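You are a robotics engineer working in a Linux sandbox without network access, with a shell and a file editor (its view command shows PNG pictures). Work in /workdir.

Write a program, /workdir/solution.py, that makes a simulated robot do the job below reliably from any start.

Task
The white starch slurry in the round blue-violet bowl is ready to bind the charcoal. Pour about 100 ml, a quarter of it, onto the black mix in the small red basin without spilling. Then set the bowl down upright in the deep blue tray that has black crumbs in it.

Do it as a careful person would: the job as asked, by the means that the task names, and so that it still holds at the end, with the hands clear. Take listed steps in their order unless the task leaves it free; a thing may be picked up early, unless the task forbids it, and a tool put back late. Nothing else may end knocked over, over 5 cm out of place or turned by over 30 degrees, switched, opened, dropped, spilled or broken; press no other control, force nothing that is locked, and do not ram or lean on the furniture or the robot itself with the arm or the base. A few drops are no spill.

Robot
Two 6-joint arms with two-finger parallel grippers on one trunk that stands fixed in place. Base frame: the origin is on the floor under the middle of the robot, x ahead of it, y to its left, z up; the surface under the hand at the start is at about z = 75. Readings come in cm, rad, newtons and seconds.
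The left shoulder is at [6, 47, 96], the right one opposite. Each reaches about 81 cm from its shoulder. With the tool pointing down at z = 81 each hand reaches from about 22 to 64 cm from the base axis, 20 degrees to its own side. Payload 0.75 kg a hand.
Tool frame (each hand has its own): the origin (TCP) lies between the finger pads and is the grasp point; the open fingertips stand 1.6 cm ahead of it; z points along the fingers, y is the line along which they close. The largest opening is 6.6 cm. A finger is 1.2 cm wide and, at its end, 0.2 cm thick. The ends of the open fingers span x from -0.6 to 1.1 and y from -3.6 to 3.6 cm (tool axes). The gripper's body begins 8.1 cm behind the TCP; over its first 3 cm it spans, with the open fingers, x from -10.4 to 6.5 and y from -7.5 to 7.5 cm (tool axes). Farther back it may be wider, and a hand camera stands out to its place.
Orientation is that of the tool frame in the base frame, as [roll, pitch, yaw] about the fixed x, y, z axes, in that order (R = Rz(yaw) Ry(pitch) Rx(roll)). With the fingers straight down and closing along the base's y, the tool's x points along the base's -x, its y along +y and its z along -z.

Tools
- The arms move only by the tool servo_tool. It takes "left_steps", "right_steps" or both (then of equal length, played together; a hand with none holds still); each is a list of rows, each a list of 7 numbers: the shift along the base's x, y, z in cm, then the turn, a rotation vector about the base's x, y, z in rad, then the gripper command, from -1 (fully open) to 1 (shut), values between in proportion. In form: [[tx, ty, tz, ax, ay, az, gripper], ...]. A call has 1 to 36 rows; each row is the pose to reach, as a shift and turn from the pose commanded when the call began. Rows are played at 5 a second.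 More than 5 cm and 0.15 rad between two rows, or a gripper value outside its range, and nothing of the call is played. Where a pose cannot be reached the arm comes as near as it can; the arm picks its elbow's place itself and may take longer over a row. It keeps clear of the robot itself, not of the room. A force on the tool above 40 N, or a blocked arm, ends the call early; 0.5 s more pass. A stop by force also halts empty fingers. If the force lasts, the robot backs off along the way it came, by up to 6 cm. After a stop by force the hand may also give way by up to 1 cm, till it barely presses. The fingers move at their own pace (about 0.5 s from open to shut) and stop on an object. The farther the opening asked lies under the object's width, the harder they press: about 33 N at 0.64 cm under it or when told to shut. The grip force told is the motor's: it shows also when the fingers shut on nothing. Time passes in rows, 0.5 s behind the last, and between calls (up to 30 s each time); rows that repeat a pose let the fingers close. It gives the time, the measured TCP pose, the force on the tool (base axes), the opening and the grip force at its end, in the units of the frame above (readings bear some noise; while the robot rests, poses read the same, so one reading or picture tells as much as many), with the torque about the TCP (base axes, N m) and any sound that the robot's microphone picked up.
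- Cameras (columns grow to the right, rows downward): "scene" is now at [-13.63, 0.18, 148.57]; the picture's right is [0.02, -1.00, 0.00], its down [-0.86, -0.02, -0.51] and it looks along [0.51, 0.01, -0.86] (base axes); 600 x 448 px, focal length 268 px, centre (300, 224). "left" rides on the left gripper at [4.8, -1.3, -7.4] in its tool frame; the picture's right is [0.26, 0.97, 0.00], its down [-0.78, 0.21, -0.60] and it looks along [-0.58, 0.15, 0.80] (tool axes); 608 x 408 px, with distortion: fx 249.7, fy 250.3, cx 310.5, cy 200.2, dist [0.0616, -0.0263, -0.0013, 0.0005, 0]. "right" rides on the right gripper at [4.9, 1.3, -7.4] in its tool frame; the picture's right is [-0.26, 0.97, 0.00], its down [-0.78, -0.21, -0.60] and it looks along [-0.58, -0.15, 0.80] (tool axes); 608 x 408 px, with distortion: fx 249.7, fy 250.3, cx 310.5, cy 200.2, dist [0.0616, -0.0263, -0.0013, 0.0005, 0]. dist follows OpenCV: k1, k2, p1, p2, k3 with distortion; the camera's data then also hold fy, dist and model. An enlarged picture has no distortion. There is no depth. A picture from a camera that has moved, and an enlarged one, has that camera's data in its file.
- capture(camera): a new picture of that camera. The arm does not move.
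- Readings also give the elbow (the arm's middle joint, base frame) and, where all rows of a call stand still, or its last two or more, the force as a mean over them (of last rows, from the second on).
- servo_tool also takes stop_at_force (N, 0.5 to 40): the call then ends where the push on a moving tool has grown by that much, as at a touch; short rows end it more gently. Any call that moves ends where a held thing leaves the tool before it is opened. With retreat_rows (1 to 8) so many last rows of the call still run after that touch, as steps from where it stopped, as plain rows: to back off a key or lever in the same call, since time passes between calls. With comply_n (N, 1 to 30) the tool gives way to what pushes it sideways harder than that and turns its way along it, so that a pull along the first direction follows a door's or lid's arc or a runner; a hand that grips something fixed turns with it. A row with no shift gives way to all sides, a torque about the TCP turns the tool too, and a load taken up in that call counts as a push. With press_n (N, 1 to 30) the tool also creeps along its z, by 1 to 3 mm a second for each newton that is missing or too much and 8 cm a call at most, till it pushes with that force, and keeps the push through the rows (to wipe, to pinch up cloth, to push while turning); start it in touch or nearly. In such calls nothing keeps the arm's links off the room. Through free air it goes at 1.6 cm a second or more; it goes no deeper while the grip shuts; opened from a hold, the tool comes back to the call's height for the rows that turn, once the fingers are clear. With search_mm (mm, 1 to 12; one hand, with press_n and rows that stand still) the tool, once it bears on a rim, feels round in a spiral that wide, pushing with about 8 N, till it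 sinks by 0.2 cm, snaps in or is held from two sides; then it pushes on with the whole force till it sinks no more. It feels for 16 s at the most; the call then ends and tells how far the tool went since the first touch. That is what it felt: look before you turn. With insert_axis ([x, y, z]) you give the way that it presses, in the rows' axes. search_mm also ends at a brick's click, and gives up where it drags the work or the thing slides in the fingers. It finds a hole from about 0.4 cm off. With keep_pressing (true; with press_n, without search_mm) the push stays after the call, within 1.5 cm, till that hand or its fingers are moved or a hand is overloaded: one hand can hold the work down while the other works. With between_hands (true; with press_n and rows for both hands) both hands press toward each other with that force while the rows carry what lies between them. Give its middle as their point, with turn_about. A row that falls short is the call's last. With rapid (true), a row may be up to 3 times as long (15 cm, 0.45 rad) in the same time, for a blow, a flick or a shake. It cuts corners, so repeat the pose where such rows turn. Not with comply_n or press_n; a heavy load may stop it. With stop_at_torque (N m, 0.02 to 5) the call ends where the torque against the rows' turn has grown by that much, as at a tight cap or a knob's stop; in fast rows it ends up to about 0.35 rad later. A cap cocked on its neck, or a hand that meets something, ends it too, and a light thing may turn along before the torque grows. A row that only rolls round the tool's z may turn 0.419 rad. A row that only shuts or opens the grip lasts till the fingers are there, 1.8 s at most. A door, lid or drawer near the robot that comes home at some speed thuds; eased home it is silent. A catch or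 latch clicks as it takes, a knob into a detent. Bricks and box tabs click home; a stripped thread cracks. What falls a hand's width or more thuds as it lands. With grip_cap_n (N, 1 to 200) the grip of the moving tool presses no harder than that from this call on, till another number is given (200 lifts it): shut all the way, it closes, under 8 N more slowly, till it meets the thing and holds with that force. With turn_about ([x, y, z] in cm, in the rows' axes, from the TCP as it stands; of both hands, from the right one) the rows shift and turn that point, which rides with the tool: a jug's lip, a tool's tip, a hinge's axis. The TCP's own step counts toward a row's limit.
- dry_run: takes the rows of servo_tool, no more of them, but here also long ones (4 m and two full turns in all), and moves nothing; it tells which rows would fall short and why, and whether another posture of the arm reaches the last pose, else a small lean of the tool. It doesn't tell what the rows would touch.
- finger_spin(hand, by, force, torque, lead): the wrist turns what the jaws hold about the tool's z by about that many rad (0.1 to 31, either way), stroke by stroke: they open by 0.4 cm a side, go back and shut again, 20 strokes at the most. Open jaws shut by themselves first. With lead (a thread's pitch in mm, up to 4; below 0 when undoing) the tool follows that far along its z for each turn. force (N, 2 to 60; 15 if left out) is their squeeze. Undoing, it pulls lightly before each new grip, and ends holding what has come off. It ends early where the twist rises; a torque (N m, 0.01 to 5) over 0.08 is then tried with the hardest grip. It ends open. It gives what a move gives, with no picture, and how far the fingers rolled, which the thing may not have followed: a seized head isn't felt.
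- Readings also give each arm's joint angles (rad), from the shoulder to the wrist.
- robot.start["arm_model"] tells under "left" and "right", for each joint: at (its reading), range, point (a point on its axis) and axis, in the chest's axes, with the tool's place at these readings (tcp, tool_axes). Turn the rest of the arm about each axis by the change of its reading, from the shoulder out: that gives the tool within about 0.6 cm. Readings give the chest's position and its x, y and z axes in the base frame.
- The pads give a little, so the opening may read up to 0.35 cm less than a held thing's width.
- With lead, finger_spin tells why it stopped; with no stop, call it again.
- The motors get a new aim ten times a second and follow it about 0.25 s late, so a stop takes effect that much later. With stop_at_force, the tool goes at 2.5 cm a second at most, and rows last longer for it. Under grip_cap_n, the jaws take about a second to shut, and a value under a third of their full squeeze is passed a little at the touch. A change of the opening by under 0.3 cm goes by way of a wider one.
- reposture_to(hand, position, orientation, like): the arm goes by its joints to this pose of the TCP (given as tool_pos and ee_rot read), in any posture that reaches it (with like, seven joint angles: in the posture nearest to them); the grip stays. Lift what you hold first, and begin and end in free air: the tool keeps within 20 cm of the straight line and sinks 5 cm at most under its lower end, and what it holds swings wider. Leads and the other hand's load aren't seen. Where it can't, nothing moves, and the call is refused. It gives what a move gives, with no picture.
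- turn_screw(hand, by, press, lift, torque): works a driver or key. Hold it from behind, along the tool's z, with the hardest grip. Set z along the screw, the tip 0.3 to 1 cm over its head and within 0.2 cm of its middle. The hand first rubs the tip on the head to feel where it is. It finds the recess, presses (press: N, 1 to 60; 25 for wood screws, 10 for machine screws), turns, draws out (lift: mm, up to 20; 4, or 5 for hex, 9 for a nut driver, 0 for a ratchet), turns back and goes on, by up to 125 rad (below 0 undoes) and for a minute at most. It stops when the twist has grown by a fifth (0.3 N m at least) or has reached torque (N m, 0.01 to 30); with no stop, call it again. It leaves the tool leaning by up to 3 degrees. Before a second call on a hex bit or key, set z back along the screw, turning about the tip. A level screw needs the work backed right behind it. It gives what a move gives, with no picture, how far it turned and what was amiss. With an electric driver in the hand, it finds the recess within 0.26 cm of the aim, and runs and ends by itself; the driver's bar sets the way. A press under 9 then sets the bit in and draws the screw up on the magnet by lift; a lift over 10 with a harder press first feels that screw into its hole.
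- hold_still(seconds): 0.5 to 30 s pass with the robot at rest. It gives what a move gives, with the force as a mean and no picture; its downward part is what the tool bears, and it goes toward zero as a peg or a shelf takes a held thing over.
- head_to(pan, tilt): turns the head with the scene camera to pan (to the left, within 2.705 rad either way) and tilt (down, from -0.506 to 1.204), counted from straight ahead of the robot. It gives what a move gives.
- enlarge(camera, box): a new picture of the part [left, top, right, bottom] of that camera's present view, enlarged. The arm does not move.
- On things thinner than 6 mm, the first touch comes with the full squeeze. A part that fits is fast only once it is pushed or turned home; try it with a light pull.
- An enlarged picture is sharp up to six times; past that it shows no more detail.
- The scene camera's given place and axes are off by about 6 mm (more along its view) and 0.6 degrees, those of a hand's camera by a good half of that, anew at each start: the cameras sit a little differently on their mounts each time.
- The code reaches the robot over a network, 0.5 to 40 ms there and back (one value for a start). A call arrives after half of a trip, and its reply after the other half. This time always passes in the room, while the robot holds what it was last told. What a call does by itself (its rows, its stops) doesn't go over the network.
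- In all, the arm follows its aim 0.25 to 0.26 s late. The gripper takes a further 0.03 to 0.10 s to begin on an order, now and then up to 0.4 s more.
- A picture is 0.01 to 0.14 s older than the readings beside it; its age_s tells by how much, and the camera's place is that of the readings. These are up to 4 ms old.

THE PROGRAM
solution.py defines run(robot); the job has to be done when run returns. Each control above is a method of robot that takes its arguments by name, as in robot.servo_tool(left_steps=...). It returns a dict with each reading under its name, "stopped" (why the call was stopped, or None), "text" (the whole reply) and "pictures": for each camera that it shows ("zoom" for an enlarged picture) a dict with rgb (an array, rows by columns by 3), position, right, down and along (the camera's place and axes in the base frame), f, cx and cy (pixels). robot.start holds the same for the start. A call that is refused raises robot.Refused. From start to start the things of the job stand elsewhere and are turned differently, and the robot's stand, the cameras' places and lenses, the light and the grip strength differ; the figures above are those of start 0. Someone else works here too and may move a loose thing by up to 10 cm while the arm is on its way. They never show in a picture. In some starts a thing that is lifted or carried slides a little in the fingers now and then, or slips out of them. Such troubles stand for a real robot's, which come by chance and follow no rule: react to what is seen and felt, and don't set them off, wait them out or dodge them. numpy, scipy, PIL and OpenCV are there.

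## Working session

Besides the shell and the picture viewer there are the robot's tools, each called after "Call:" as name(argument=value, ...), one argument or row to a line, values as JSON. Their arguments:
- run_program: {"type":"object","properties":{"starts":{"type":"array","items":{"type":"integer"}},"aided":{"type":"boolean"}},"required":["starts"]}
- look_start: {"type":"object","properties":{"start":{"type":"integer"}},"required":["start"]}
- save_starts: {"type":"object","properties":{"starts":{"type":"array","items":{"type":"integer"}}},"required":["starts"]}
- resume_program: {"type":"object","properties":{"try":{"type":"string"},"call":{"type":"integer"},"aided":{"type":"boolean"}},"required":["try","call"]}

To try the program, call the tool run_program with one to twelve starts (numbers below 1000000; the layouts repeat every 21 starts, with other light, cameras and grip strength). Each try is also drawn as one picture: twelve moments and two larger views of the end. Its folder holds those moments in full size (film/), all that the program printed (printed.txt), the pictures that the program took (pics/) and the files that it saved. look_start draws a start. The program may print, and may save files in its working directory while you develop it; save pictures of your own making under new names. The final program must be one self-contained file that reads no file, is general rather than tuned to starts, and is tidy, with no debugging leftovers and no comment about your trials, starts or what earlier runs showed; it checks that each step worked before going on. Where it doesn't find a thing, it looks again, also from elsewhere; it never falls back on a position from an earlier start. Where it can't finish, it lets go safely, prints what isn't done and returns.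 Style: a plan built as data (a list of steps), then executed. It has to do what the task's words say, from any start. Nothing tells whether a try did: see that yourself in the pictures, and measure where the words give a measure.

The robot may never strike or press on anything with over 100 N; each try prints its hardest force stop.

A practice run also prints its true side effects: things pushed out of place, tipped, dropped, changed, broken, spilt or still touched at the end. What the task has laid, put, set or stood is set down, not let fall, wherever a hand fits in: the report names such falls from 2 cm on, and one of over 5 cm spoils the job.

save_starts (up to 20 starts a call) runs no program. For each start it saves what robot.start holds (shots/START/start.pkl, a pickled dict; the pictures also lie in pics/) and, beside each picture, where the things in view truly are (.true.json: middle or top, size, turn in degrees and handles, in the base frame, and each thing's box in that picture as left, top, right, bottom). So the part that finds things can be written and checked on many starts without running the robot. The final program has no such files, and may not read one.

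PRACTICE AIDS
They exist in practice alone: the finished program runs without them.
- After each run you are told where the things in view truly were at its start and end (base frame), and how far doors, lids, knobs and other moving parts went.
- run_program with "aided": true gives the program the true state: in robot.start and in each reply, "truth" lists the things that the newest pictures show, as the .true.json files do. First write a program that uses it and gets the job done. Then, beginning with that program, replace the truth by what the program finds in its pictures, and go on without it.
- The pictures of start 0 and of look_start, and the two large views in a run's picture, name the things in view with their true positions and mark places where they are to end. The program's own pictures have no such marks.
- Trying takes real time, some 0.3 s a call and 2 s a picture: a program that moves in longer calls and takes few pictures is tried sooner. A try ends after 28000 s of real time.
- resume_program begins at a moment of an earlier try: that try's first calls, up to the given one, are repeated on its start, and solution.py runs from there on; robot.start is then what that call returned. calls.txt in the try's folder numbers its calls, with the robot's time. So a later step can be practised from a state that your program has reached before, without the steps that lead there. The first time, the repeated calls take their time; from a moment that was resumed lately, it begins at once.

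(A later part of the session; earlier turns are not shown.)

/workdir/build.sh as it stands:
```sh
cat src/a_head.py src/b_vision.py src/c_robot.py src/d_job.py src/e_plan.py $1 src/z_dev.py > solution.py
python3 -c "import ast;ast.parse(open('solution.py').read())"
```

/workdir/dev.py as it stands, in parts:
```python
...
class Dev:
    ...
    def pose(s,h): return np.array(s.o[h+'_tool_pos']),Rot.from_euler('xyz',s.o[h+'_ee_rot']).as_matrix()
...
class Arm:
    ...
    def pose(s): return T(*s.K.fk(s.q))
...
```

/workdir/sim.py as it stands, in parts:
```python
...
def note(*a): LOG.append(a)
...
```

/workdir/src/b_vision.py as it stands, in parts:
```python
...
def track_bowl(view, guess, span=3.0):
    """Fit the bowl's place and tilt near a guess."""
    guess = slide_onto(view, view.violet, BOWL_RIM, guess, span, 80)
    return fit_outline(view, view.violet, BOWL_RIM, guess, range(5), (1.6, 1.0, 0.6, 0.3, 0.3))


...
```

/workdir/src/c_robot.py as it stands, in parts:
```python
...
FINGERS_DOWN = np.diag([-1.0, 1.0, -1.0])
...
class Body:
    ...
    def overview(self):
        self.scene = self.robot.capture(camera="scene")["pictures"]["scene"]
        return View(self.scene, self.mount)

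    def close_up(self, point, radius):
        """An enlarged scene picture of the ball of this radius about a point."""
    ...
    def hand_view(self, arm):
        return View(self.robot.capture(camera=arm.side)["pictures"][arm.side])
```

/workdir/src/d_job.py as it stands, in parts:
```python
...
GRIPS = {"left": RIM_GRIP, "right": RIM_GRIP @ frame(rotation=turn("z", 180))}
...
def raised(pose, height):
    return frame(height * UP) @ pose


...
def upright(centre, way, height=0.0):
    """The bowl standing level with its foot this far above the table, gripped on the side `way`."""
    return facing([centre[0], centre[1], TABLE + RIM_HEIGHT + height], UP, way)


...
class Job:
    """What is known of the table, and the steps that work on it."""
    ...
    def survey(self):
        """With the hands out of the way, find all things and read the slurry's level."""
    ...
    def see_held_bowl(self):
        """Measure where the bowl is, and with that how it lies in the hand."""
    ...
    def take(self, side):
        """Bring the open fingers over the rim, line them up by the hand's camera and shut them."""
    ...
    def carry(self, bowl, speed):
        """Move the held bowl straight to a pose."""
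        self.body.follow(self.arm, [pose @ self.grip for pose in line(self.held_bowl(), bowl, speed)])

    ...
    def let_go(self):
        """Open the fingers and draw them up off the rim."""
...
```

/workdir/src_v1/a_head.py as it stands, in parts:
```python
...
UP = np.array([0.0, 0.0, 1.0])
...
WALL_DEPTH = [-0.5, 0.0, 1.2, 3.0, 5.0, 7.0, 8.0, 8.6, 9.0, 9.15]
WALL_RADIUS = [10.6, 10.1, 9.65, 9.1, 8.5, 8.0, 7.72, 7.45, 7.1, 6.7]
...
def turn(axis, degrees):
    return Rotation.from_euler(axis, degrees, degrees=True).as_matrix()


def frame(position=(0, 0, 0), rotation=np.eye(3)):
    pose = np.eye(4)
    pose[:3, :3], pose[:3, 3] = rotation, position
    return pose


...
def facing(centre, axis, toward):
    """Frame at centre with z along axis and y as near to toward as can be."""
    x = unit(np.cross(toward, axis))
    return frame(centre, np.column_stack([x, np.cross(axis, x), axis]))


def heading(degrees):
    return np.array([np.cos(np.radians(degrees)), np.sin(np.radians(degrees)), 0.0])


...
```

View /workdir/m.png

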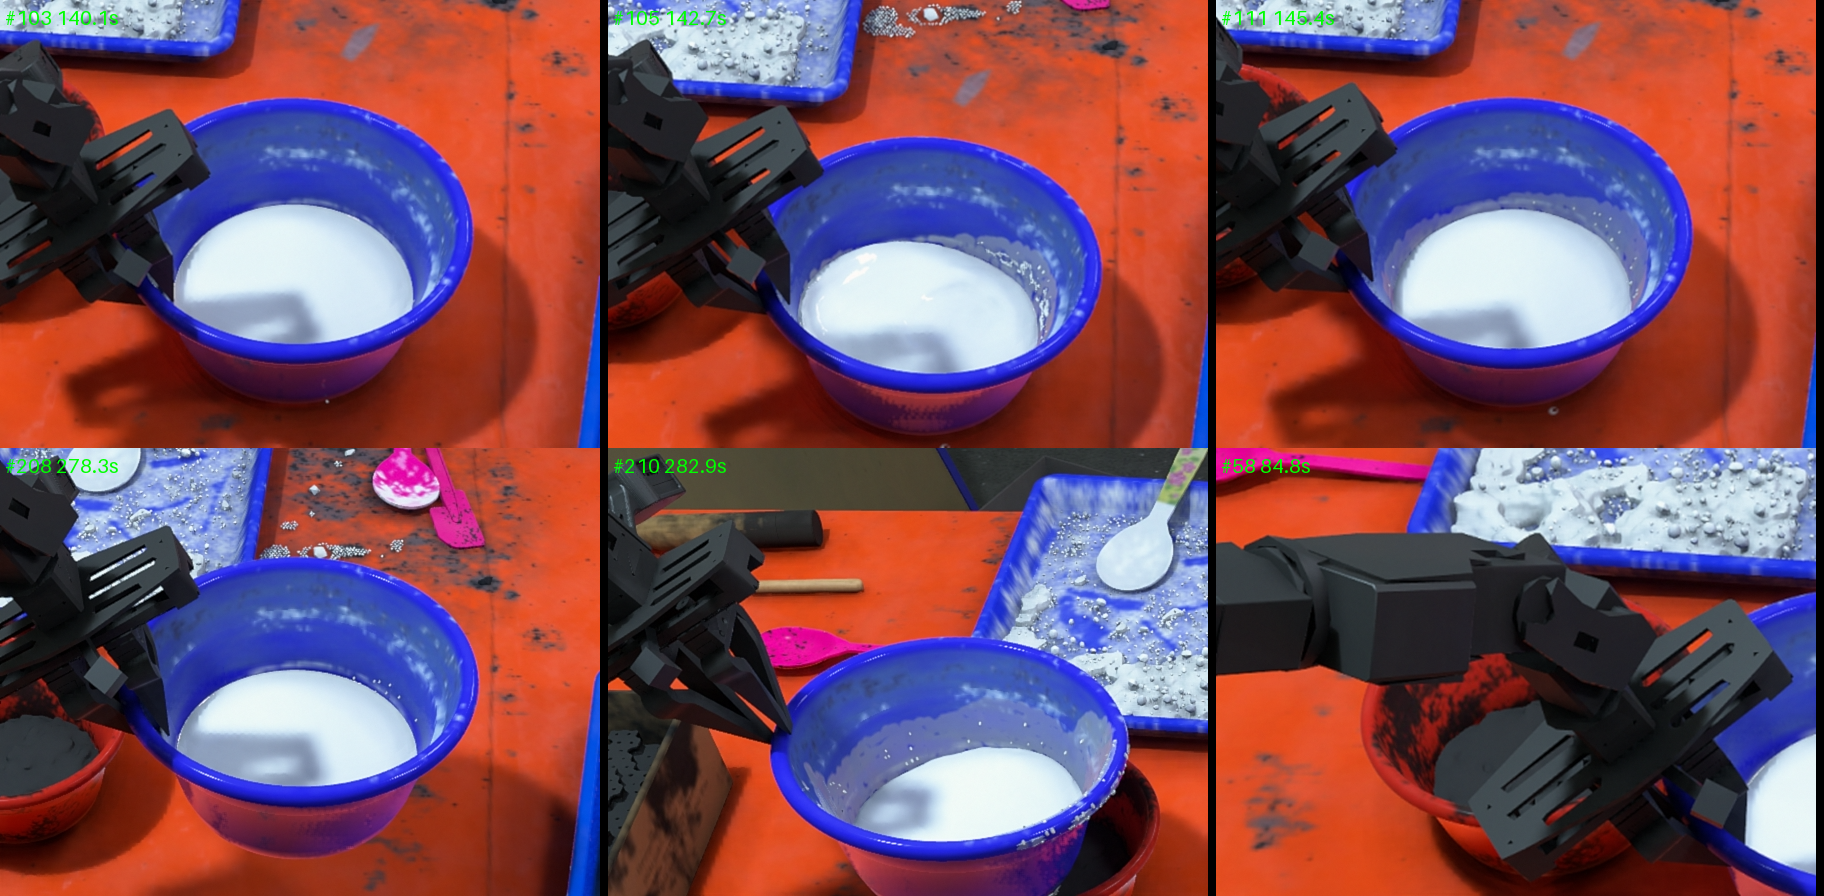

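```bash
cd /workdir && cat > x_depth.py <<'E'
def run(robot):
    job = Job(robot)
    job.survey()
    for depth, lean in ((3.5, 22), (4.5, 20), (5.2, 20), (4.5, 14), (4.5, 26), (3.5, 15)):
        GRIPS["left"] = frame([0, np.interp(depth, WALL_DEPTH, WALL_RADIUS) + 0.15, -depth], turn("x", -lean) @ FINGERS_DOWN)
        note("=====", depth, lean)
        try:
            job.take("left")
            level = facing(job.bowl[:3, 3], UP, job.bowl[:3, 1])
            job.carry(raised(level, 5.5), 4); job.see_held_bowl()
            job.body.hand_view(job.arm)
            job.body.close_up(job.arm.pose[:3, 3] + 2 * UP, 7)
            for dx in (3, -3, 0):
                job.carry(frame([dx, 0, 3]) @ level, 4); job.see_held_bowl()
            job.carry(raised(level, -1.2), 3); job.see_held_bowl()
        except Trouble as t:
            note("TROUBLE", t)
        job.let_go()
        job.body.overview()
        job.bowl = track_bowl(job.body.close_up(job.rest, 14), upright(job.rest, heading(90))).pose; job.rest = job.bowl[:3, 3]


E
sh build.sh x_depth.py
```

```text
(no output)
```

Call:
run_program(
  starts=[3,8,4],
  aided=true,
)

```text
start 3: the program ran to its end; ended at 153 s after 122 calls; force stops 4, the hardest at 40 N; side effects: none; picture: runs/013_start3/film.png
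truly, at the start (base frame, cm): purple mixing bowl middle [52.0, -3.0, 80.1], turned 90.0 degrees; red basin middle [56.4, 20.8, 79.1], turned 73.0 degrees; blue tray top [44.5, -35.1, 75.4], turned 167.0 degrees; steel pipe mould middle [50.5, -37.0, 81.2], turned -91.0 degrees; deep blue tray middle [44.5, -35.1, 78.0], turned 167.0 degrees
truly, at the end (base frame, cm): purple mixing bowl middle [54.9, -4.8, 80.1], turned 79.0 degrees; red basin middle [56.4, 20.8, 79.1], turned 73.0 degrees; blue tray top [44.5, -35.1, 75.4], turned 167.0 degrees

start 8: the program ran to its end; ended at 194 s after 150 calls; force stops 1, the hardest at 40 N; side effects: none; picture: runs/013_start8/film.png
truly, at the start (base frame, cm): purple mixing bowl middle [49.7, 2.5, 80.1], turned 97.0 degrees; red basin middle [58.4, 28.0, 79.1], turned 92.0 degrees; blue tray top [51.7, -32.5, 75.4], turned -97.0 degrees; steel pipe mould middle [53.0, -26.3, 81.2], turned 5.0 degrees
truly, at the end (base frame, cm): purple mixing bowl middle [45.2, 4.7, 80.1], turned 100.0 degrees; red basin middle [58.4, 28.0, 79.1], turned 92.0 degrees; blue tray top [51.7, -32.5, 75.4], turned -97.0 degrees

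start 4: the program ran to its end; ended at 228 s after 172 calls; force stops 0; side effects: none; picture: runs/013_start4/film.png
truly, at the start (base frame, cm): purple mixing bowl middle [47.0, 2.0, 80.1], turned 90.0 degrees; red basin middle [49.7, 37.8, 79.1], turned -53.0 degrees; blue tray top [41.9, -35.7, 75.4], turned 79.0 degrees; deep blue tray middle [41.9, -35.7, 78.0], turned 79.0 degrees; steel pipe mould middle [40.3, -41.8, 81.2], turned -178.0 degrees
truly, at the end (base frame, cm): purple mixing bowl middle [47.8, 0.5, 80.1], turned 82.0 degrees; red basin middle [49.7, 37.8, 79.1], turned -53.0 degrees; blue tray top [41.9, -35.7, 75.4], turned 79.0 degrees; steel pipe mould middle [40.3, -41.8, 81.2], turned -178.0 degrees
```

```bash
cd /workdir; for s in 3 8 4; do echo "--- $s"; cut -c1-200 runs/013_start$s/notes.txt | grep -v '^left_[jefgw]\|stayed\|tray \[\|basin \['; done
```

```text
--- 3
  11.7 #5 mount [-0.92,-0.46] -0.75
  11.7 #5 level 399.81 0. [52.13,-2.74,84.78] 0. || true [52.0, -3.0, 80.1] tilt 0
  13.4 #12 level 401.97 -2.16 [52.01,-2.67,84.99] 0.13 || true [52.0, -3.0, 80.1] tilt 0
  13.4 #16 ===== 3.5 22
  13.4 #16 ways [(110, 1.1), (120, 1.36), (130, 2.15)]
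  25.8 #21 hand sees [-0.09,-0.41,-0.28] [-1.32,-0.95] 0.4
  34.9 #27 held [52.05,-2.86,84.92] tilt 0.27 seen 0.75 grip [ 8.84,-3.64] [ 0.62,-1.76, 0.03] w 0.51 || true [52.0, -3.2, 80.2] tilt 0
  37.7 #29 held [51.43,-2.43,85.86] tilt 4.22 seen 0.76 grip [ 8.73,-3.8 ] [ 0.79,-2.03, 0.98] w 0.51 || true [51.3, -2.5, 80.9] tilt 4
  40.3 #33 held [58.9 ,-4.87,83.25] tilt 9.68 seen 0.49 grip [12.29, 2.6 ] [-11.64, -1.52,-10.6 ] w 1. || true [55.9, -3.7, 81.4] tilt 11
  43.3 #34 STOPPED stopped in row 13 (left hand): the force on the tool passed its limit at 40 N (the readings are from after the stop); the commanded pose is now the measured one time_s: 43.3
left_tool_pos: [46.74, 8.15, 87.67]
left_contact_force: [-18.1, 12.9, -3.5]
  43.3 #34 TROUBLE the arm was stopped: stopped in row 13 (left hand): the force on the tool passed its limit at 40 N (the readings are from after the stop); the commanded pose is now the measured one
  49.6 #39 ===== 4.5 20
  49.6 #39 ways [(130, 1.8), (110, 2.1), (100, 2.12)]
  54.9 #43 hand sees [-0.38,-0.43, 0.1 ] [-0.04,-1.1 ] 0.34
  63.8 #49 held [49.28,-2.33,84.88] tilt 0.77 seen 0.77 grip [ 8.82,-4.26] [-0.49,-1.25,-4.89] w 0.37 || true [49.0, -2.5, 80.2] tilt 1
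  66.6 #51 held [48.79,-2.08,85.98] tilt 5.34 seen 0.73 grip [ 8.72,-4.37] [-1.43,-1.47,-4.39] w 0.37 || true [48.4, -2.1, 81.2] tilt 5
  69.0 #55 held [52.41,-2.57,90.22] tilt 1.7 seen 0.72 grip [ 8.68,-4.5 ] [-1.67,-1.2 ,-3.82] w 0.37 || true [52.5, -3.0, 85.3] tilt 2
  70.7 #56 STOPPED stopped in row 6 (left hand): the force on the tool passed its limit at 40 N (the readings are from after the stop); the commanded pose is now the measured one time_s: 70.7
left_tool_pos: [43.93, 4.06, 82.72]
left_contact_force: [-15.4, 16.1, -2.8]
  70.7 #56 TROUBLE the arm was stopped: stopped in row 6 (left hand): the force on the tool passed its limit at 40 N (the readings are from after the stop); the commanded pose is now the measured one
  77.6 #61 ===== 5.2 20
  77.6 #61 ways [(140, 2.66), (150, 3.45), (130, 3.65)]
  82.2 #65 hand sees [-0.57,-0.52, 0.29] [ 0.73,-0.39] 0.28
  90.8 #71 held [50.35,-2.85,84.93] tilt 0.65 seen 0.73 grip [ 8.71,-4.83] [ 1.49, 0.56,-2.52] w 0.45 || true [50.2, -3.1, 80.2] tilt 1
  93.5 #73 held [49.99,-2.55,85.79] tilt 4.23 seen 0.7 grip [ 8.59,-4.87] [ 1.49, 0.17,-2.59] w 0.45 || true [49.7, -2.6, 81.0] tilt 4
  95.9 #77 held [54.03,-3.47,90.94] tilt 2.84 seen 0.7 grip [ 8.84,-4.6 ] [ 1.48, 0.7 ,-3.69] w 0.45 || true [53.8, -3.9, 86.3] tilt 3
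  97.5 #78 STOPPED stopped in row 5 (left hand): the force on the tool passed its limit at 40 N (the readings are from after the stop); the commanded pose is now the measured one time_s: 97.5
left_tool_pos: [45.3, 1.96, 83.56]
left_contact_force: [-17.1, 20.3, -4.5]
  97.5 #78 TROUBLE the arm was stopped: stopped in row 5 (left hand): the force on the tool passed its limit at 40 N (the readings are from after the stop); the commanded pose is now the measured one
 104.2 #83 ===== 4.5 14
 104.2 #83 ways [(120, 2.46), (110, 2.62), (130, 3.0)]
 109.8 #87 hand sees [-1.08,-0.43, 3.33] [ 3.86,12.72] 0.22
 109.8 #87 TROUBLE the hand's camera does not find the bowl
 115.8 #92 ===== 4.5 26
 115.8 #92 ways [(140, 2.74), (150, 3.67), (110, 4.45)]
 120.5 #96 hand sees [-0.4 ,-0.36,-0.05] [-0.96,-0.78] 0.34
 129.4 #102 held [52.58,-3.81,85.62] tilt 7.27 seen 0.78 grip [ 8.83,-4.52] [ 6.99,-0.07,-2.62] w 0.49 || true [52.8, -4.4, 81.0] tilt 7
 132.2 #104 held [52.26,-3.59,88.17] tilt 3.02 seen 0.68 grip [ 8.59,-4.59] [ 7.02,-0.43,-1.56] w 0.49 || true [52.0, -3.8, 83.4] tilt 3
 134.6 #108 held [56.28,-4.23,90.11] tilt 1.71 seen 0.67 grip [ 9.13,-4.17] [ 7.38, 0.03,-3.24] w 0.49 || true [55.8, -4.5, 85.7] tilt 2
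 135.9 #109 STOPPED stopped in row 5 (left hand): the force on the tool passed its limit at 40 N (the readings are from after the stop); the commanded pose is now the measured one time_s: 135.9
left_tool_pos: [47.53, 1.46, 83.24]
left_contact_force: [-19.0, 22.1, -3.9]
 135.9 #109 TROUBLE the arm was stopped: stopped in row 5 (left hand): the force on the tool passed its limit at 40 N (the readings are from after the stop); the commanded pose is now the measured one
 142.7 #114 ===== 3.5 15
 142.7 #114 ways [(130, 3.89), (140, 4.77), (0, inf)]
 148.6 #118 hand sees [-1.59,-0.43, 4.19] [-0.26,15.53] 0.2
 148.6 #118 TROUBLE the hand's camera does not find the bowl
--- 8
  12.2 #5 mount [-0.29,-0.14] -0.02
  12.2 #5 level 405.13 0. [49.14, 2.9 ,84.78] 0. || true [49.7, 2.5, 80.1] tilt 0
  14.0 #12 level 406.17 -1.04 [49.1 , 2.78,84.91] 0.12 || true [49.7, 2.5, 80.1] tilt 0
  14.0 #16 ===== 3.5 22
  14.0 #16 ways [(90, 0.67), (100, 0.76), (120, 0.85)]
  25.9 #21 hand sees [ 0.94,-0.15, 0.62] [-1.33, 0.82] 0.39
  34.5 #27 held [49.36, 2.68,84.79] tilt 0.43 seen 0.77 grip [ 8.95,-2.91] [-1.87,-1.64, 5.24] w 0.48 || true [49.8, 2.5, 80.2] tilt 0
  37.3 #29 held [49.52, 2.12,85.54] tilt 6.74 seen 0.88 grip [ 9.96,-0.46] [-7.24,-0.88, 5.12] w 0.81 || true [50.0, 2.4, 80.9] tilt 7
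  39.7 #33 held [52.45, 3.26,86.48] tilt 9.01 seen 0.81 grip [ 9.81,-0.59] [-15.38, -1.53,  6.56] w 0.86 || true [53.1, 3.6, 81.7] tilt 9
  42.7 #35 held [46.08, 2.12,86.25] tilt 3.83 seen 0.93 grip [10.19,-0.26] [-19.13, -1.54,  6.01] w 0.89 || true [46.6, 2.2, 81.5] tilt 4
  45.1 #37 held [49.4 , 2.78,88.78] tilt 1.12 seen 0.88 grip [10.2 ,-0.34] [-19.29, -1.36,  6.09] w 0.89 || true [50.1, 2.4, 84.0] tilt 1
  48.2 #39 held [49.66, 2.28,85.16] tilt 1.69 seen 0.91 grip [10.19,-0.41] [-19.11, -1.59,  6.34] w 0.89 || true [50.4, 1.9, 80.3] tilt 2
  56.1 #44 ===== 4.5 20
  56.1 #44 ways [(130, 1.51), (90, 2.01), (100, 2.02)]
  63.1 #48 hand sees [ 0.27,-0.3 , 0.84] [-0.44, 0.46] 0.32
  71.7 #54 held [50.05, 1.83,84.88] tilt 0.74 seen 0.78 grip [ 8.34,-3.74] [-1.97, 0.51, 0.64] w 0.37 || true [50.5, 1.6, 80.2] tilt 1
  74.5 #56 held [50.03, 2.08,86.66] tilt 6.45 seen 0.73 grip [ 8.51,-3.03] [-5.54, 0.02,-0.09] w 0.42 || true [50.2, 2.1, 82.0] tilt 6
  76.9 #60 held [53.1 , 1.88,88.94] tilt 0.56 seen 0.71 grip [ 8.55,-3.12] [-5.58, 0.1 ,-0.27] w 0.42 || true [53.6, 1.5, 84.3] tilt 1
  79.9 #62 held [46.97, 1.91,86.86] tilt 0.91 seen 0.8 grip [ 8.71,-3.11] [-5.31, 0.01,-0.06] w 0.42 || true [47.3, 1.7, 82.2] tilt 1
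  82.3 #64 held [50.07, 1.82,88.7 ] tilt 0.29 seen 0.79 grip [ 8.64,-3.08] [-5.53, 0.16,-0.2 ] w 0.42 || true [50.5, 1.5, 84.1] tilt 1
  85.5 #66 held [50.15, 1.76,84.92] tilt 1.35 seen 0.8 grip [ 8.63,-3.06] [-5.51,-0.04, 0.2 ] w 0.42 || true [50.6, 1.4, 80.3] tilt 2
  93.3 #71 ===== 5.2 20
  93.3 #71 ways [(130, 1.54), (140, 2.4), (100, 3.2)]
  98.2 #75 hand sees [ 0.23,-0.34, 0.94] [0.18,0.59] 0.27
 106.9 #81 held [50.41, 1.44,84.8 ] tilt 0.56 seen 0.78 grip [ 8.34,-4.22] [-1.22, 0.15,-0.39] w 0.36 || true [50.8, 1.2, 80.2] tilt 1
 109.7 #83 held [50.11, 1.89,87.66] tilt 3.85 seen 0.75 grip [ 8.15,-4.13] [-2.38, 0.09, 0.15] w 0.36 || true [50.4, 1.8, 83.0] tilt 4
 112.1 #87 held [53.6 , 1.38,88.72] tilt 0.87 seen 0.71 grip [ 8.26,-4.09] [-2.39, 0.42,-0.8 ] w 0.36 || true [54.0, 1.0, 84.1] tilt 1
 113.8 #88 STOPPED stopped in row 6 (left hand): the force on the tool passed its limit at 40 N (the readings are from after the stop); the commanded pose is now the measured one time_s: 113.8
left_tool_pos: [45.1, 8.35, 81.27]
left_contact_force: [-15.0, 12.4, -2.7]
 113.8 #88 TROUBLE the arm was stopped: stopped in row 6 (left hand): the force on the tool passed its limit at 40 N (the readings are from after the stop); the commanded pose is now the measured one
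 120.8 #93 ===== 4.5 14
 120.8 #93 ways [(100, 0.17), (110, 0.39), (90, 0.45)]
 125.7 #97 hand sees [ 0.51,-0.21, 1.7 ] [1.79,4.32] 0.24
 125.7 #97 TROUBLE the hand's camera does not find the bowl
 130.2 #101 ===== 4.5 26
 130.2 #101 ways [(130, 2.39), (140, 3.4), (90, 3.86)]
 135.3 #105 hand sees [ 0.29,-0.05, 0.84] [-1.09, 0.84] 0.38
 144.2 #111 held [48.2 , 4.63,85.24] tilt 5.27 seen 0.82 grip [ 8.42,-3.9 ] [ 3.86,-0.25, 1.87] w 0.38 || true [48.8, 4.0, 80.8] tilt 5
 147.0 #113 held [48.52, 3.97,85.75] tilt 7.87 seen 0.73 grip [ 9.08,-1.31] [-3.02,-0.4 , 2.39] w 0.62 || true [48.7, 4.2, 81.1] tilt 8
 149.6 #117 held [51.99, 3.61,85.38] tilt 4.05 seen 0.73 grip [10.47, 0.92] [-7.22,-0.72, 2.91] w 1.25 || true [52.4, 3.5, 80.6] tilt 4
 153.0 #119 held [45.28, 5.01,86.2 ] tilt 12.85 seen 0.78 grip [10.59, 0.84] [-20.15, -0.56,  1.45] w 1.26 || true [45.2, 5.5, 81.6] tilt 13
 153.0 #119 TROUBLE the way is out of the left arm's reach
 157.7 #123 ===== 3.5 15
 157.7 #123 ways [(90, 0.14), (100, 0.17), (110, 0.35)]
 163.7 #127 hand sees [ 0.87,-0.25, 0.61] [-1.45, 1.08] 0.33
 172.5 #133 held [44.82, 5.27,84.77] tilt 1.48 seen 0.78 grip [ 9.1 ,-2.84] [-3.11,-1.28, 6.88] w 0.8 || true [45.2, 5.1, 80.3] tilt 1
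 175.3 #135 held [45.17, 5.57,87.11] tilt 8.09 seen 0.78 grip [ 8.93,-2.76] [-9.13,-2.12, 5.69] w 0.46 || true [45.4, 5.9, 82.7] tilt 8
 177.9 #139 held [48.11, 5.33,89.21] tilt 0.98 seen 0.82 grip [ 8.92,-2.98] [-9.18,-2.24, 6.42] w 0.46 || true [48.6, 5.0, 84.6] tilt 1
 181.1 #141 held [41.76, 5.26,86.93] tilt 0.4 seen 0.81 grip [ 8.99,-2.78] [-8.95,-1.97, 5.41] w 0.46 || true [42.0, 5.0, 82.5] tilt 1
 183.3 #143 held [44.97, 5.35,88.52] tilt 0.33 seen 0.78 grip [ 8.94,-2.88] [-9.11,-2.15, 5.67] w 0.46 || true [45.3, 5.1, 84.0] tilt 0
 186.5 #145 held [44.84, 5.05,84.74] tilt 1.07 seen 0.78 grip [ 9.02,-2.9 ] [-8.97,-2.33, 5.99] w 0.46 || true [45.2, 4.7, 80.2] tilt 1
--- 4
  12.2 #5 mount [-0.23,-0.65] 0.6
  12.2 #5 level 404.83 0. [47.33, 1.58,84.78] 0. || true [47.0, 2.0, 80.1] tilt 0
  12.2 #9 ===== 3.5 22
  12.2 #9 ways [(90, 0.21), (100, 0.26), (80, 0.41)]
  24.4 #14 hand sees [-1.76, 0.77,-0.39] [ 0.42,-4.9 ] 0.41
  33.3 #20 held [47.29, 1.4 ,84.73] tilt 2.13 seen 0.78 grip [ 9.96,-2.88] [ 2.68, 2.12,-6.08] w 0.64 || true [46.8, 2.0, 80.4] tilt 2
  36.1 #22 held [47.32, 1.76,87.47] tilt 5.44 seen 0.8 grip [ 9.92,-3.05] [-0.34, 1.5 ,-7.99] w 0.56 || true [46.6, 2.6, 83.1] tilt 6
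  38.4 #26 held [50.26, 1.63,88.61] tilt 1.22 seen 0.79 grip [ 9.83,-3.11] [-0.55, 1.85,-8.66] w 0.56 || true [49.9, 2.0, 84.1] tilt 1
  41.4 #28 held [44.56, 1.3 ,87.16] tilt 0.63 seen 0.82 grip [ 9.86,-3.01] [-0.8 , 1.68,-9.4 ] w 0.56 || true [44.0, 1.8, 82.7] tilt 1
  43.6 #30 held [47.33, 1.52,88.46] tilt 0.51 seen 0.84 grip [ 9.82,-3.08] [-0.74, 1.79,-8.59] w 0.56 || true [46.9, 1.9, 83.9] tilt 0
  46.8 #32 held [47.73, 1.17,84.68] tilt 1.06 seen 0.81 grip [ 9.84,-2.98] [ -0.92,  1.92,-10.14] w 0.56 || true [47.2, 1.5, 80.3] tilt 1
  54.0 #37 ===== 4.5 20
  54.0 #37 ways [(90, 0.18), (100, 0.24), (110, 0.45)]
  59.0 #41 hand sees [-1.78, 0.67,-0.28] [-0.25,-4.64] 0.37
  67.9 #47 held [47.77, 0.95,84.65] tilt 1.56 seen 0.79 grip [ 9.61,-3.98] [ 2.33, 0.44,-6.71] w 0.43 || true [47.2, 1.5, 80.3] tilt 1
  70.7 #49 held [47.38, 1.43,87.95] tilt 2.96 seen 0.78 grip [ 9.53,-3.99] [ 1.72, 0.37,-5.2 ] w 0.39 || true [46.7, 2.1, 83.5] tilt 3
  73.2 #53 held [51.05, 0.89,88.44] tilt 1.22 seen 0.79 grip [ 9.56,-3.93] [ 1.78, 0.64,-6.18] w 0.39 || true [50.5, 1.3, 84.1] tilt 1
  76.2 #55 held [44.67, 0.82,87.1 ] tilt 0.95 seen 0.79 grip [ 9.63,-4.08] [ 1.6 , 0.54,-6.27] w 0.39 || true [44.0, 1.3, 82.7] tilt 1
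  78.4 #57 held [47.69, 1.08,88.42] tilt 0.62 seen 0.79 grip [ 9.55,-4.  ] [ 1.6 , 0.57,-5.93] w 0.39 || true [47.1, 1.5, 84.0] tilt 1
  81.6 #59 held [47.77, 0.78,84.67] tilt 0.89 seen 0.78 grip [ 9.51,-4.07] [ 1.4 , 0.59,-6.64] w 0.39 || true [47.3, 1.2, 80.2] tilt 1
  88.8 #64 ===== 5.2 20
  88.8 #64 ways [(90, 0.18), (100, 0.24), (110, 0.46)]
  93.8 #68 hand sees [-1.83, 0.67,-0.21] [ 0.03,-4.77] 0.37
 102.7 #74 held [47.66, 0.71,84.61] tilt 1.11 seen 0.77 grip [ 9.41,-4.48] [ 3.1 , 0.7 ,-8.08] w 0.39 || true [47.1, 1.2, 80.2] tilt 1
 105.5 #76 held [47.37, 0.99,88.05] tilt 3.02 seen 0.78 grip [ 9.42,-4.53] [ 2.26, 0.67,-7.12] w 0.4 || true [46.7, 1.7, 83.7] tilt 3
 108.0 #80 held [50.61, 0.7 ,88.39] tilt 0.96 seen 0.78 grip [ 9.42,-4.64] [ 2.19, 0.89,-7.26] w 0.4 || true [50.1, 1.1, 84.0] tilt 1
 111.0 #82 held [44.81, 0.51,86.92] tilt 0.89 seen 0.78 grip [ 9.45,-4.57] [ 1.82, 0.64,-7.72] w 0.4 || true [44.1, 1.0, 82.5] tilt 1
 113.2 #84 held [47.52, 0.84,88.45] tilt 0.62 seen 0.79 grip [ 9.4 ,-4.58] [ 1.9 , 0.79,-7.08] w 0.4 || true [47.0, 1.2, 84.0] tilt 1
 116.3 #86 held [47.77, 0.51,84.72] tilt 1.28 seen 0.78 grip [ 9.44,-4.59] [ 1.92, 1.14,-8.09] w 0.37 || true [47.3, 0.9, 80.3] tilt 1
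 123.8 #91 ===== 4.5 14
 123.8 #91 ways [(100, 0.18), (90, 0.4), (110, 0.42)]
 128.8 #95 hand sees [-1.12, 0.55,-0.67] [-2.66,-3.51] 0.33
 137.8 #101 held [48.08, 0.07,84.59] tilt 0.98 seen 0.82 grip [ 9.64,-4.53] [ 1.05,-4.1 ,-4.91] w 0.71 || true [47.4, 0.6, 80.3] tilt 1
 140.6 #103 held [48.24, 0.36,87.53] tilt 5.5 seen 0.77 grip [ 9.49,-4.59] [-2.1 ,-5.13,-5.32] w 0.4 || true [47.4, 1.2, 83.2] tilt 6
 142.9 #107 held [51.51,-0.01,88.63] tilt 1.5 seen 0.77 grip [ 9.45,-4.5 ] [-2.43,-4.55,-7.11] w 0.4 || true [50.9, 0.4, 84.3] tilt 1
 146.1 #109 held [45.02, 0.02,87.09] tilt 0.62 seen 0.79 grip [ 9.39,-4.58] [-2.62,-4.66,-7.37] w 0.4 || true [44.4, 0.5, 82.7] tilt 1
 148.2 #111 held [48.04,-0.02,88.24] tilt 0.38 seen 0.78 grip [ 9.43,-4.52] [-2.5 ,-4.46,-7.12] w 0.4 || true [47.4, 0.4, 83.9] tilt 1
 151.4 #113 held [48.46,-0.02,84.62] tilt 1.16 seen 0.8 grip [ 9.37,-4.52] [-2.68,-4.23,-8.34] w 0.4 || true [47.9, 0.4, 80.3] tilt 1
 158.7 #118 ===== 4.5 26
 158.7 #118 ways [(90, 0.25), (100, 0.33), (110, 0.56)]
 163.8 #122 hand sees [-2.28, 0.84,-0.09] [ 1.01,-5.02] 0.38
 172.7 #128 held [47.8 , 0.39,84.88] tilt 0.65 seen 0.73 grip [ 9.62,-3.97] [ 5.51, 0.6 ,-9.67] w 0.45 || true [47.5, 0.8, 80.2] tilt 1
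 175.5 #130 held [47.43, 0.59,88.43] tilt 1.9 seen 0.78 grip [ 9.66,-4.  ] [ 5.86, 0.59,-8.93] w 0.45 || true [47.0, 1.1, 83.8] tilt 2
 178.0 #134 held [50.87, 0.51,88.19] tilt 0.64 seen 0.79 grip [ 9.72,-3.66] [  5.89,  0.74,-10.02] w 0.45 || true [50.3, 1.0, 83.8] tilt 0
 181.0 #136 held [44.86, 0.27,87.38] tilt 0.85 seen 0.77 grip [ 9.71,-3.82] [  5.54,  0.58,-10.44] w 0.45 || true [44.3, 0.7, 82.9] tilt 1
 183.2 #138 held [47.74, 0.41,88.61] tilt 0.43 seen 0.8 grip [ 9.66,-3.82] [  5.58,  0.76,-10.2 ] w 0.45 || true [47.3, 0.8, 84.1] tilt 0
 186.4 #140 held [48.04, 0.31,84.78] tilt 0.98 seen 0.78 grip [ 9.62,-3.79] [  5.34,  0.75,-10.46] w 0.45 || true [47.6, 0.7, 80.3] tilt 1
 193.6 #145 ===== 3.5 15
 193.6 #145 ways [(100, 0.19), (110, 0.43), (90, 0.5)]
 198.6 #149 hand sees [-1.16, 0.59,-0.66] [-2.46,-3.51] 0.36
 207.4 #155 held [48.28, 0.19,84.56] tilt 0.61 seen 0.78 grip [ 9.89,-3.67] [ 1.61,-3.21,-4.31] w 0.84 || true [47.7, 0.7, 80.2] tilt 0
 210.2 #157 held [48.21, 0.54,87.18] tilt 7.22 seen 0.75 grip [ 9.76,-3.64] [-3.02,-4.41,-3.66] w 0.49 || true [47.3, 1.5, 82.9] tilt 7
 212.7 #161 held [51.55, 0.35,88.27] tilt 0.77 seen 0.74 grip [ 9.72,-3.6 ] [-3.36,-3.81,-5.03] w 0.49 || true [50.9, 0.8, 83.9] tilt 0
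 215.7 #163 held [45.56, 0.05,87.12] tilt 0.34 seen 0.77 grip [ 9.79,-3.58] [-3.54,-3.71,-5.99] w 0.49 || true [44.8, 0.5, 82.9] tilt 1
 217.8 #165 held [48.32, 0.25,88.32] tilt 0.77 seen 0.78 grip [ 9.75,-3.6 ] [-3.47,-3.36,-6.43] w 0.49 || true [47.6, 0.7, 84.1] tilt 1
 221.0 #167 held [48.4 , 0.19,84.59] tilt 1.13 seen 0.78 grip [ 9.63,-3.62] [-3.73,-3.39,-6.62] w 0.49 || true [47.8, 0.6, 80.3] tilt 1
```

```bash
cd /workdir && sed -n 24,36p runs/013_start3/calls.txt; cat > solution.py <<'E'
import numpy as np
def run(robot):
    f=open('notes.txt','w')
    def log(tag,o):
        b=[t for t in o.get('truth') or [] if t['name'].startswith('purple')]
        f.write(f"{tag} t {o['time_s']} pos {o['left_tool_pos']} w {o['left_gripper_width']} ff {o['left_finger_force']} F {o['left_contact_force']} T {o['left_wrist_torque']} q {o['left_joint angles']} {o['stopped']} {[(t['centre'],t['tilt']) for t in b]}\n"); f.flush()
    f.write(str(list(robot.start.keys()))+'\n')
    for k in range(16): log('hold',robot.hold_still(seconds=0.5))
    for k in range(12):
        log('up',robot.servo_tool(left_steps=[[0,0,0.5,0,0,0,1]]))
    for k in range(10): log('hold',robot.hold_still(seconds=1))
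    for k in range(12):
        log('down',robot.servo_tool(left_steps=[[0,0,-0.5,0,0,0,1]]))
    for k in range(12):
        log('up',robot.servo_tool(left_steps=[[0,0,0.5,0,0,0,1]]))
    for k in range(12):
        log('in',robot.servo_tool(left_steps=[[-0.35,0.35,0,0,0,0,1]]))
    for k in range(12):
        log('out',robot.servo_tool(left_steps=[[0.35,-0.35,0,0,0,0,1]]))
    o=robot.capture(camera='scene'); f.write(str(o.get('truth'))+'\n')
E
```

```text
24 30.3 s servo_tool
25 31.8 s servo_tool
26 34.9 s servo_tool
27 34.9 s enlarge
28 37.7 s servo_tool
29 37.7 s enlarge
30 37.7 s capture
31 37.7 s enlarge
32 40.3 s servo_tool
33 40.3 s enlarge
34 43.3 s servo_tool
35 45.2 s servo_tool
36 47.9 s servo_tool
```

Call:
resume_program(
  try="013_start3",
  call=31,
  aided=true,
)

```text
start 3: the program ran to its end; ended at 111 s after 87 calls; force stops 0; side effects: bowl is still touched; picture: runs/014_start3/film.png
truly, at the start (base frame, cm): purple mixing bowl middle [52.0, -3.0, 80.1], turned 90.0 degrees; red basin middle [56.4, 20.8, 79.1], turned 73.0 degrees; blue tray top [44.5, -35.1, 75.4], turned 167.0 degrees; steel pipe mould middle [50.5, -37.0, 81.2], turned -91.0 degrees; deep blue tray middle [44.5, -35.1, 78.0], turned 167.0 degrees
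truly, at the end (base frame, cm): purple mixing bowl middle [52.1, -1.8, 85.0], turned 90.0 degrees; red basin middle [56.4, 20.8, 79.1], turned 73.0 degrees; blue tray top [44.5, -35.1, 75.4], turned 167.0 degrees; starch lump middle [86.6, -3.1, 75.4], turned -120.0 degrees; deep blue tray middle [44.5, -35.1, 78.0], turned 167.0 degrees; steel pipe mould middle [50.5, -37.0, 81.2], turned -91.0 degrees
```

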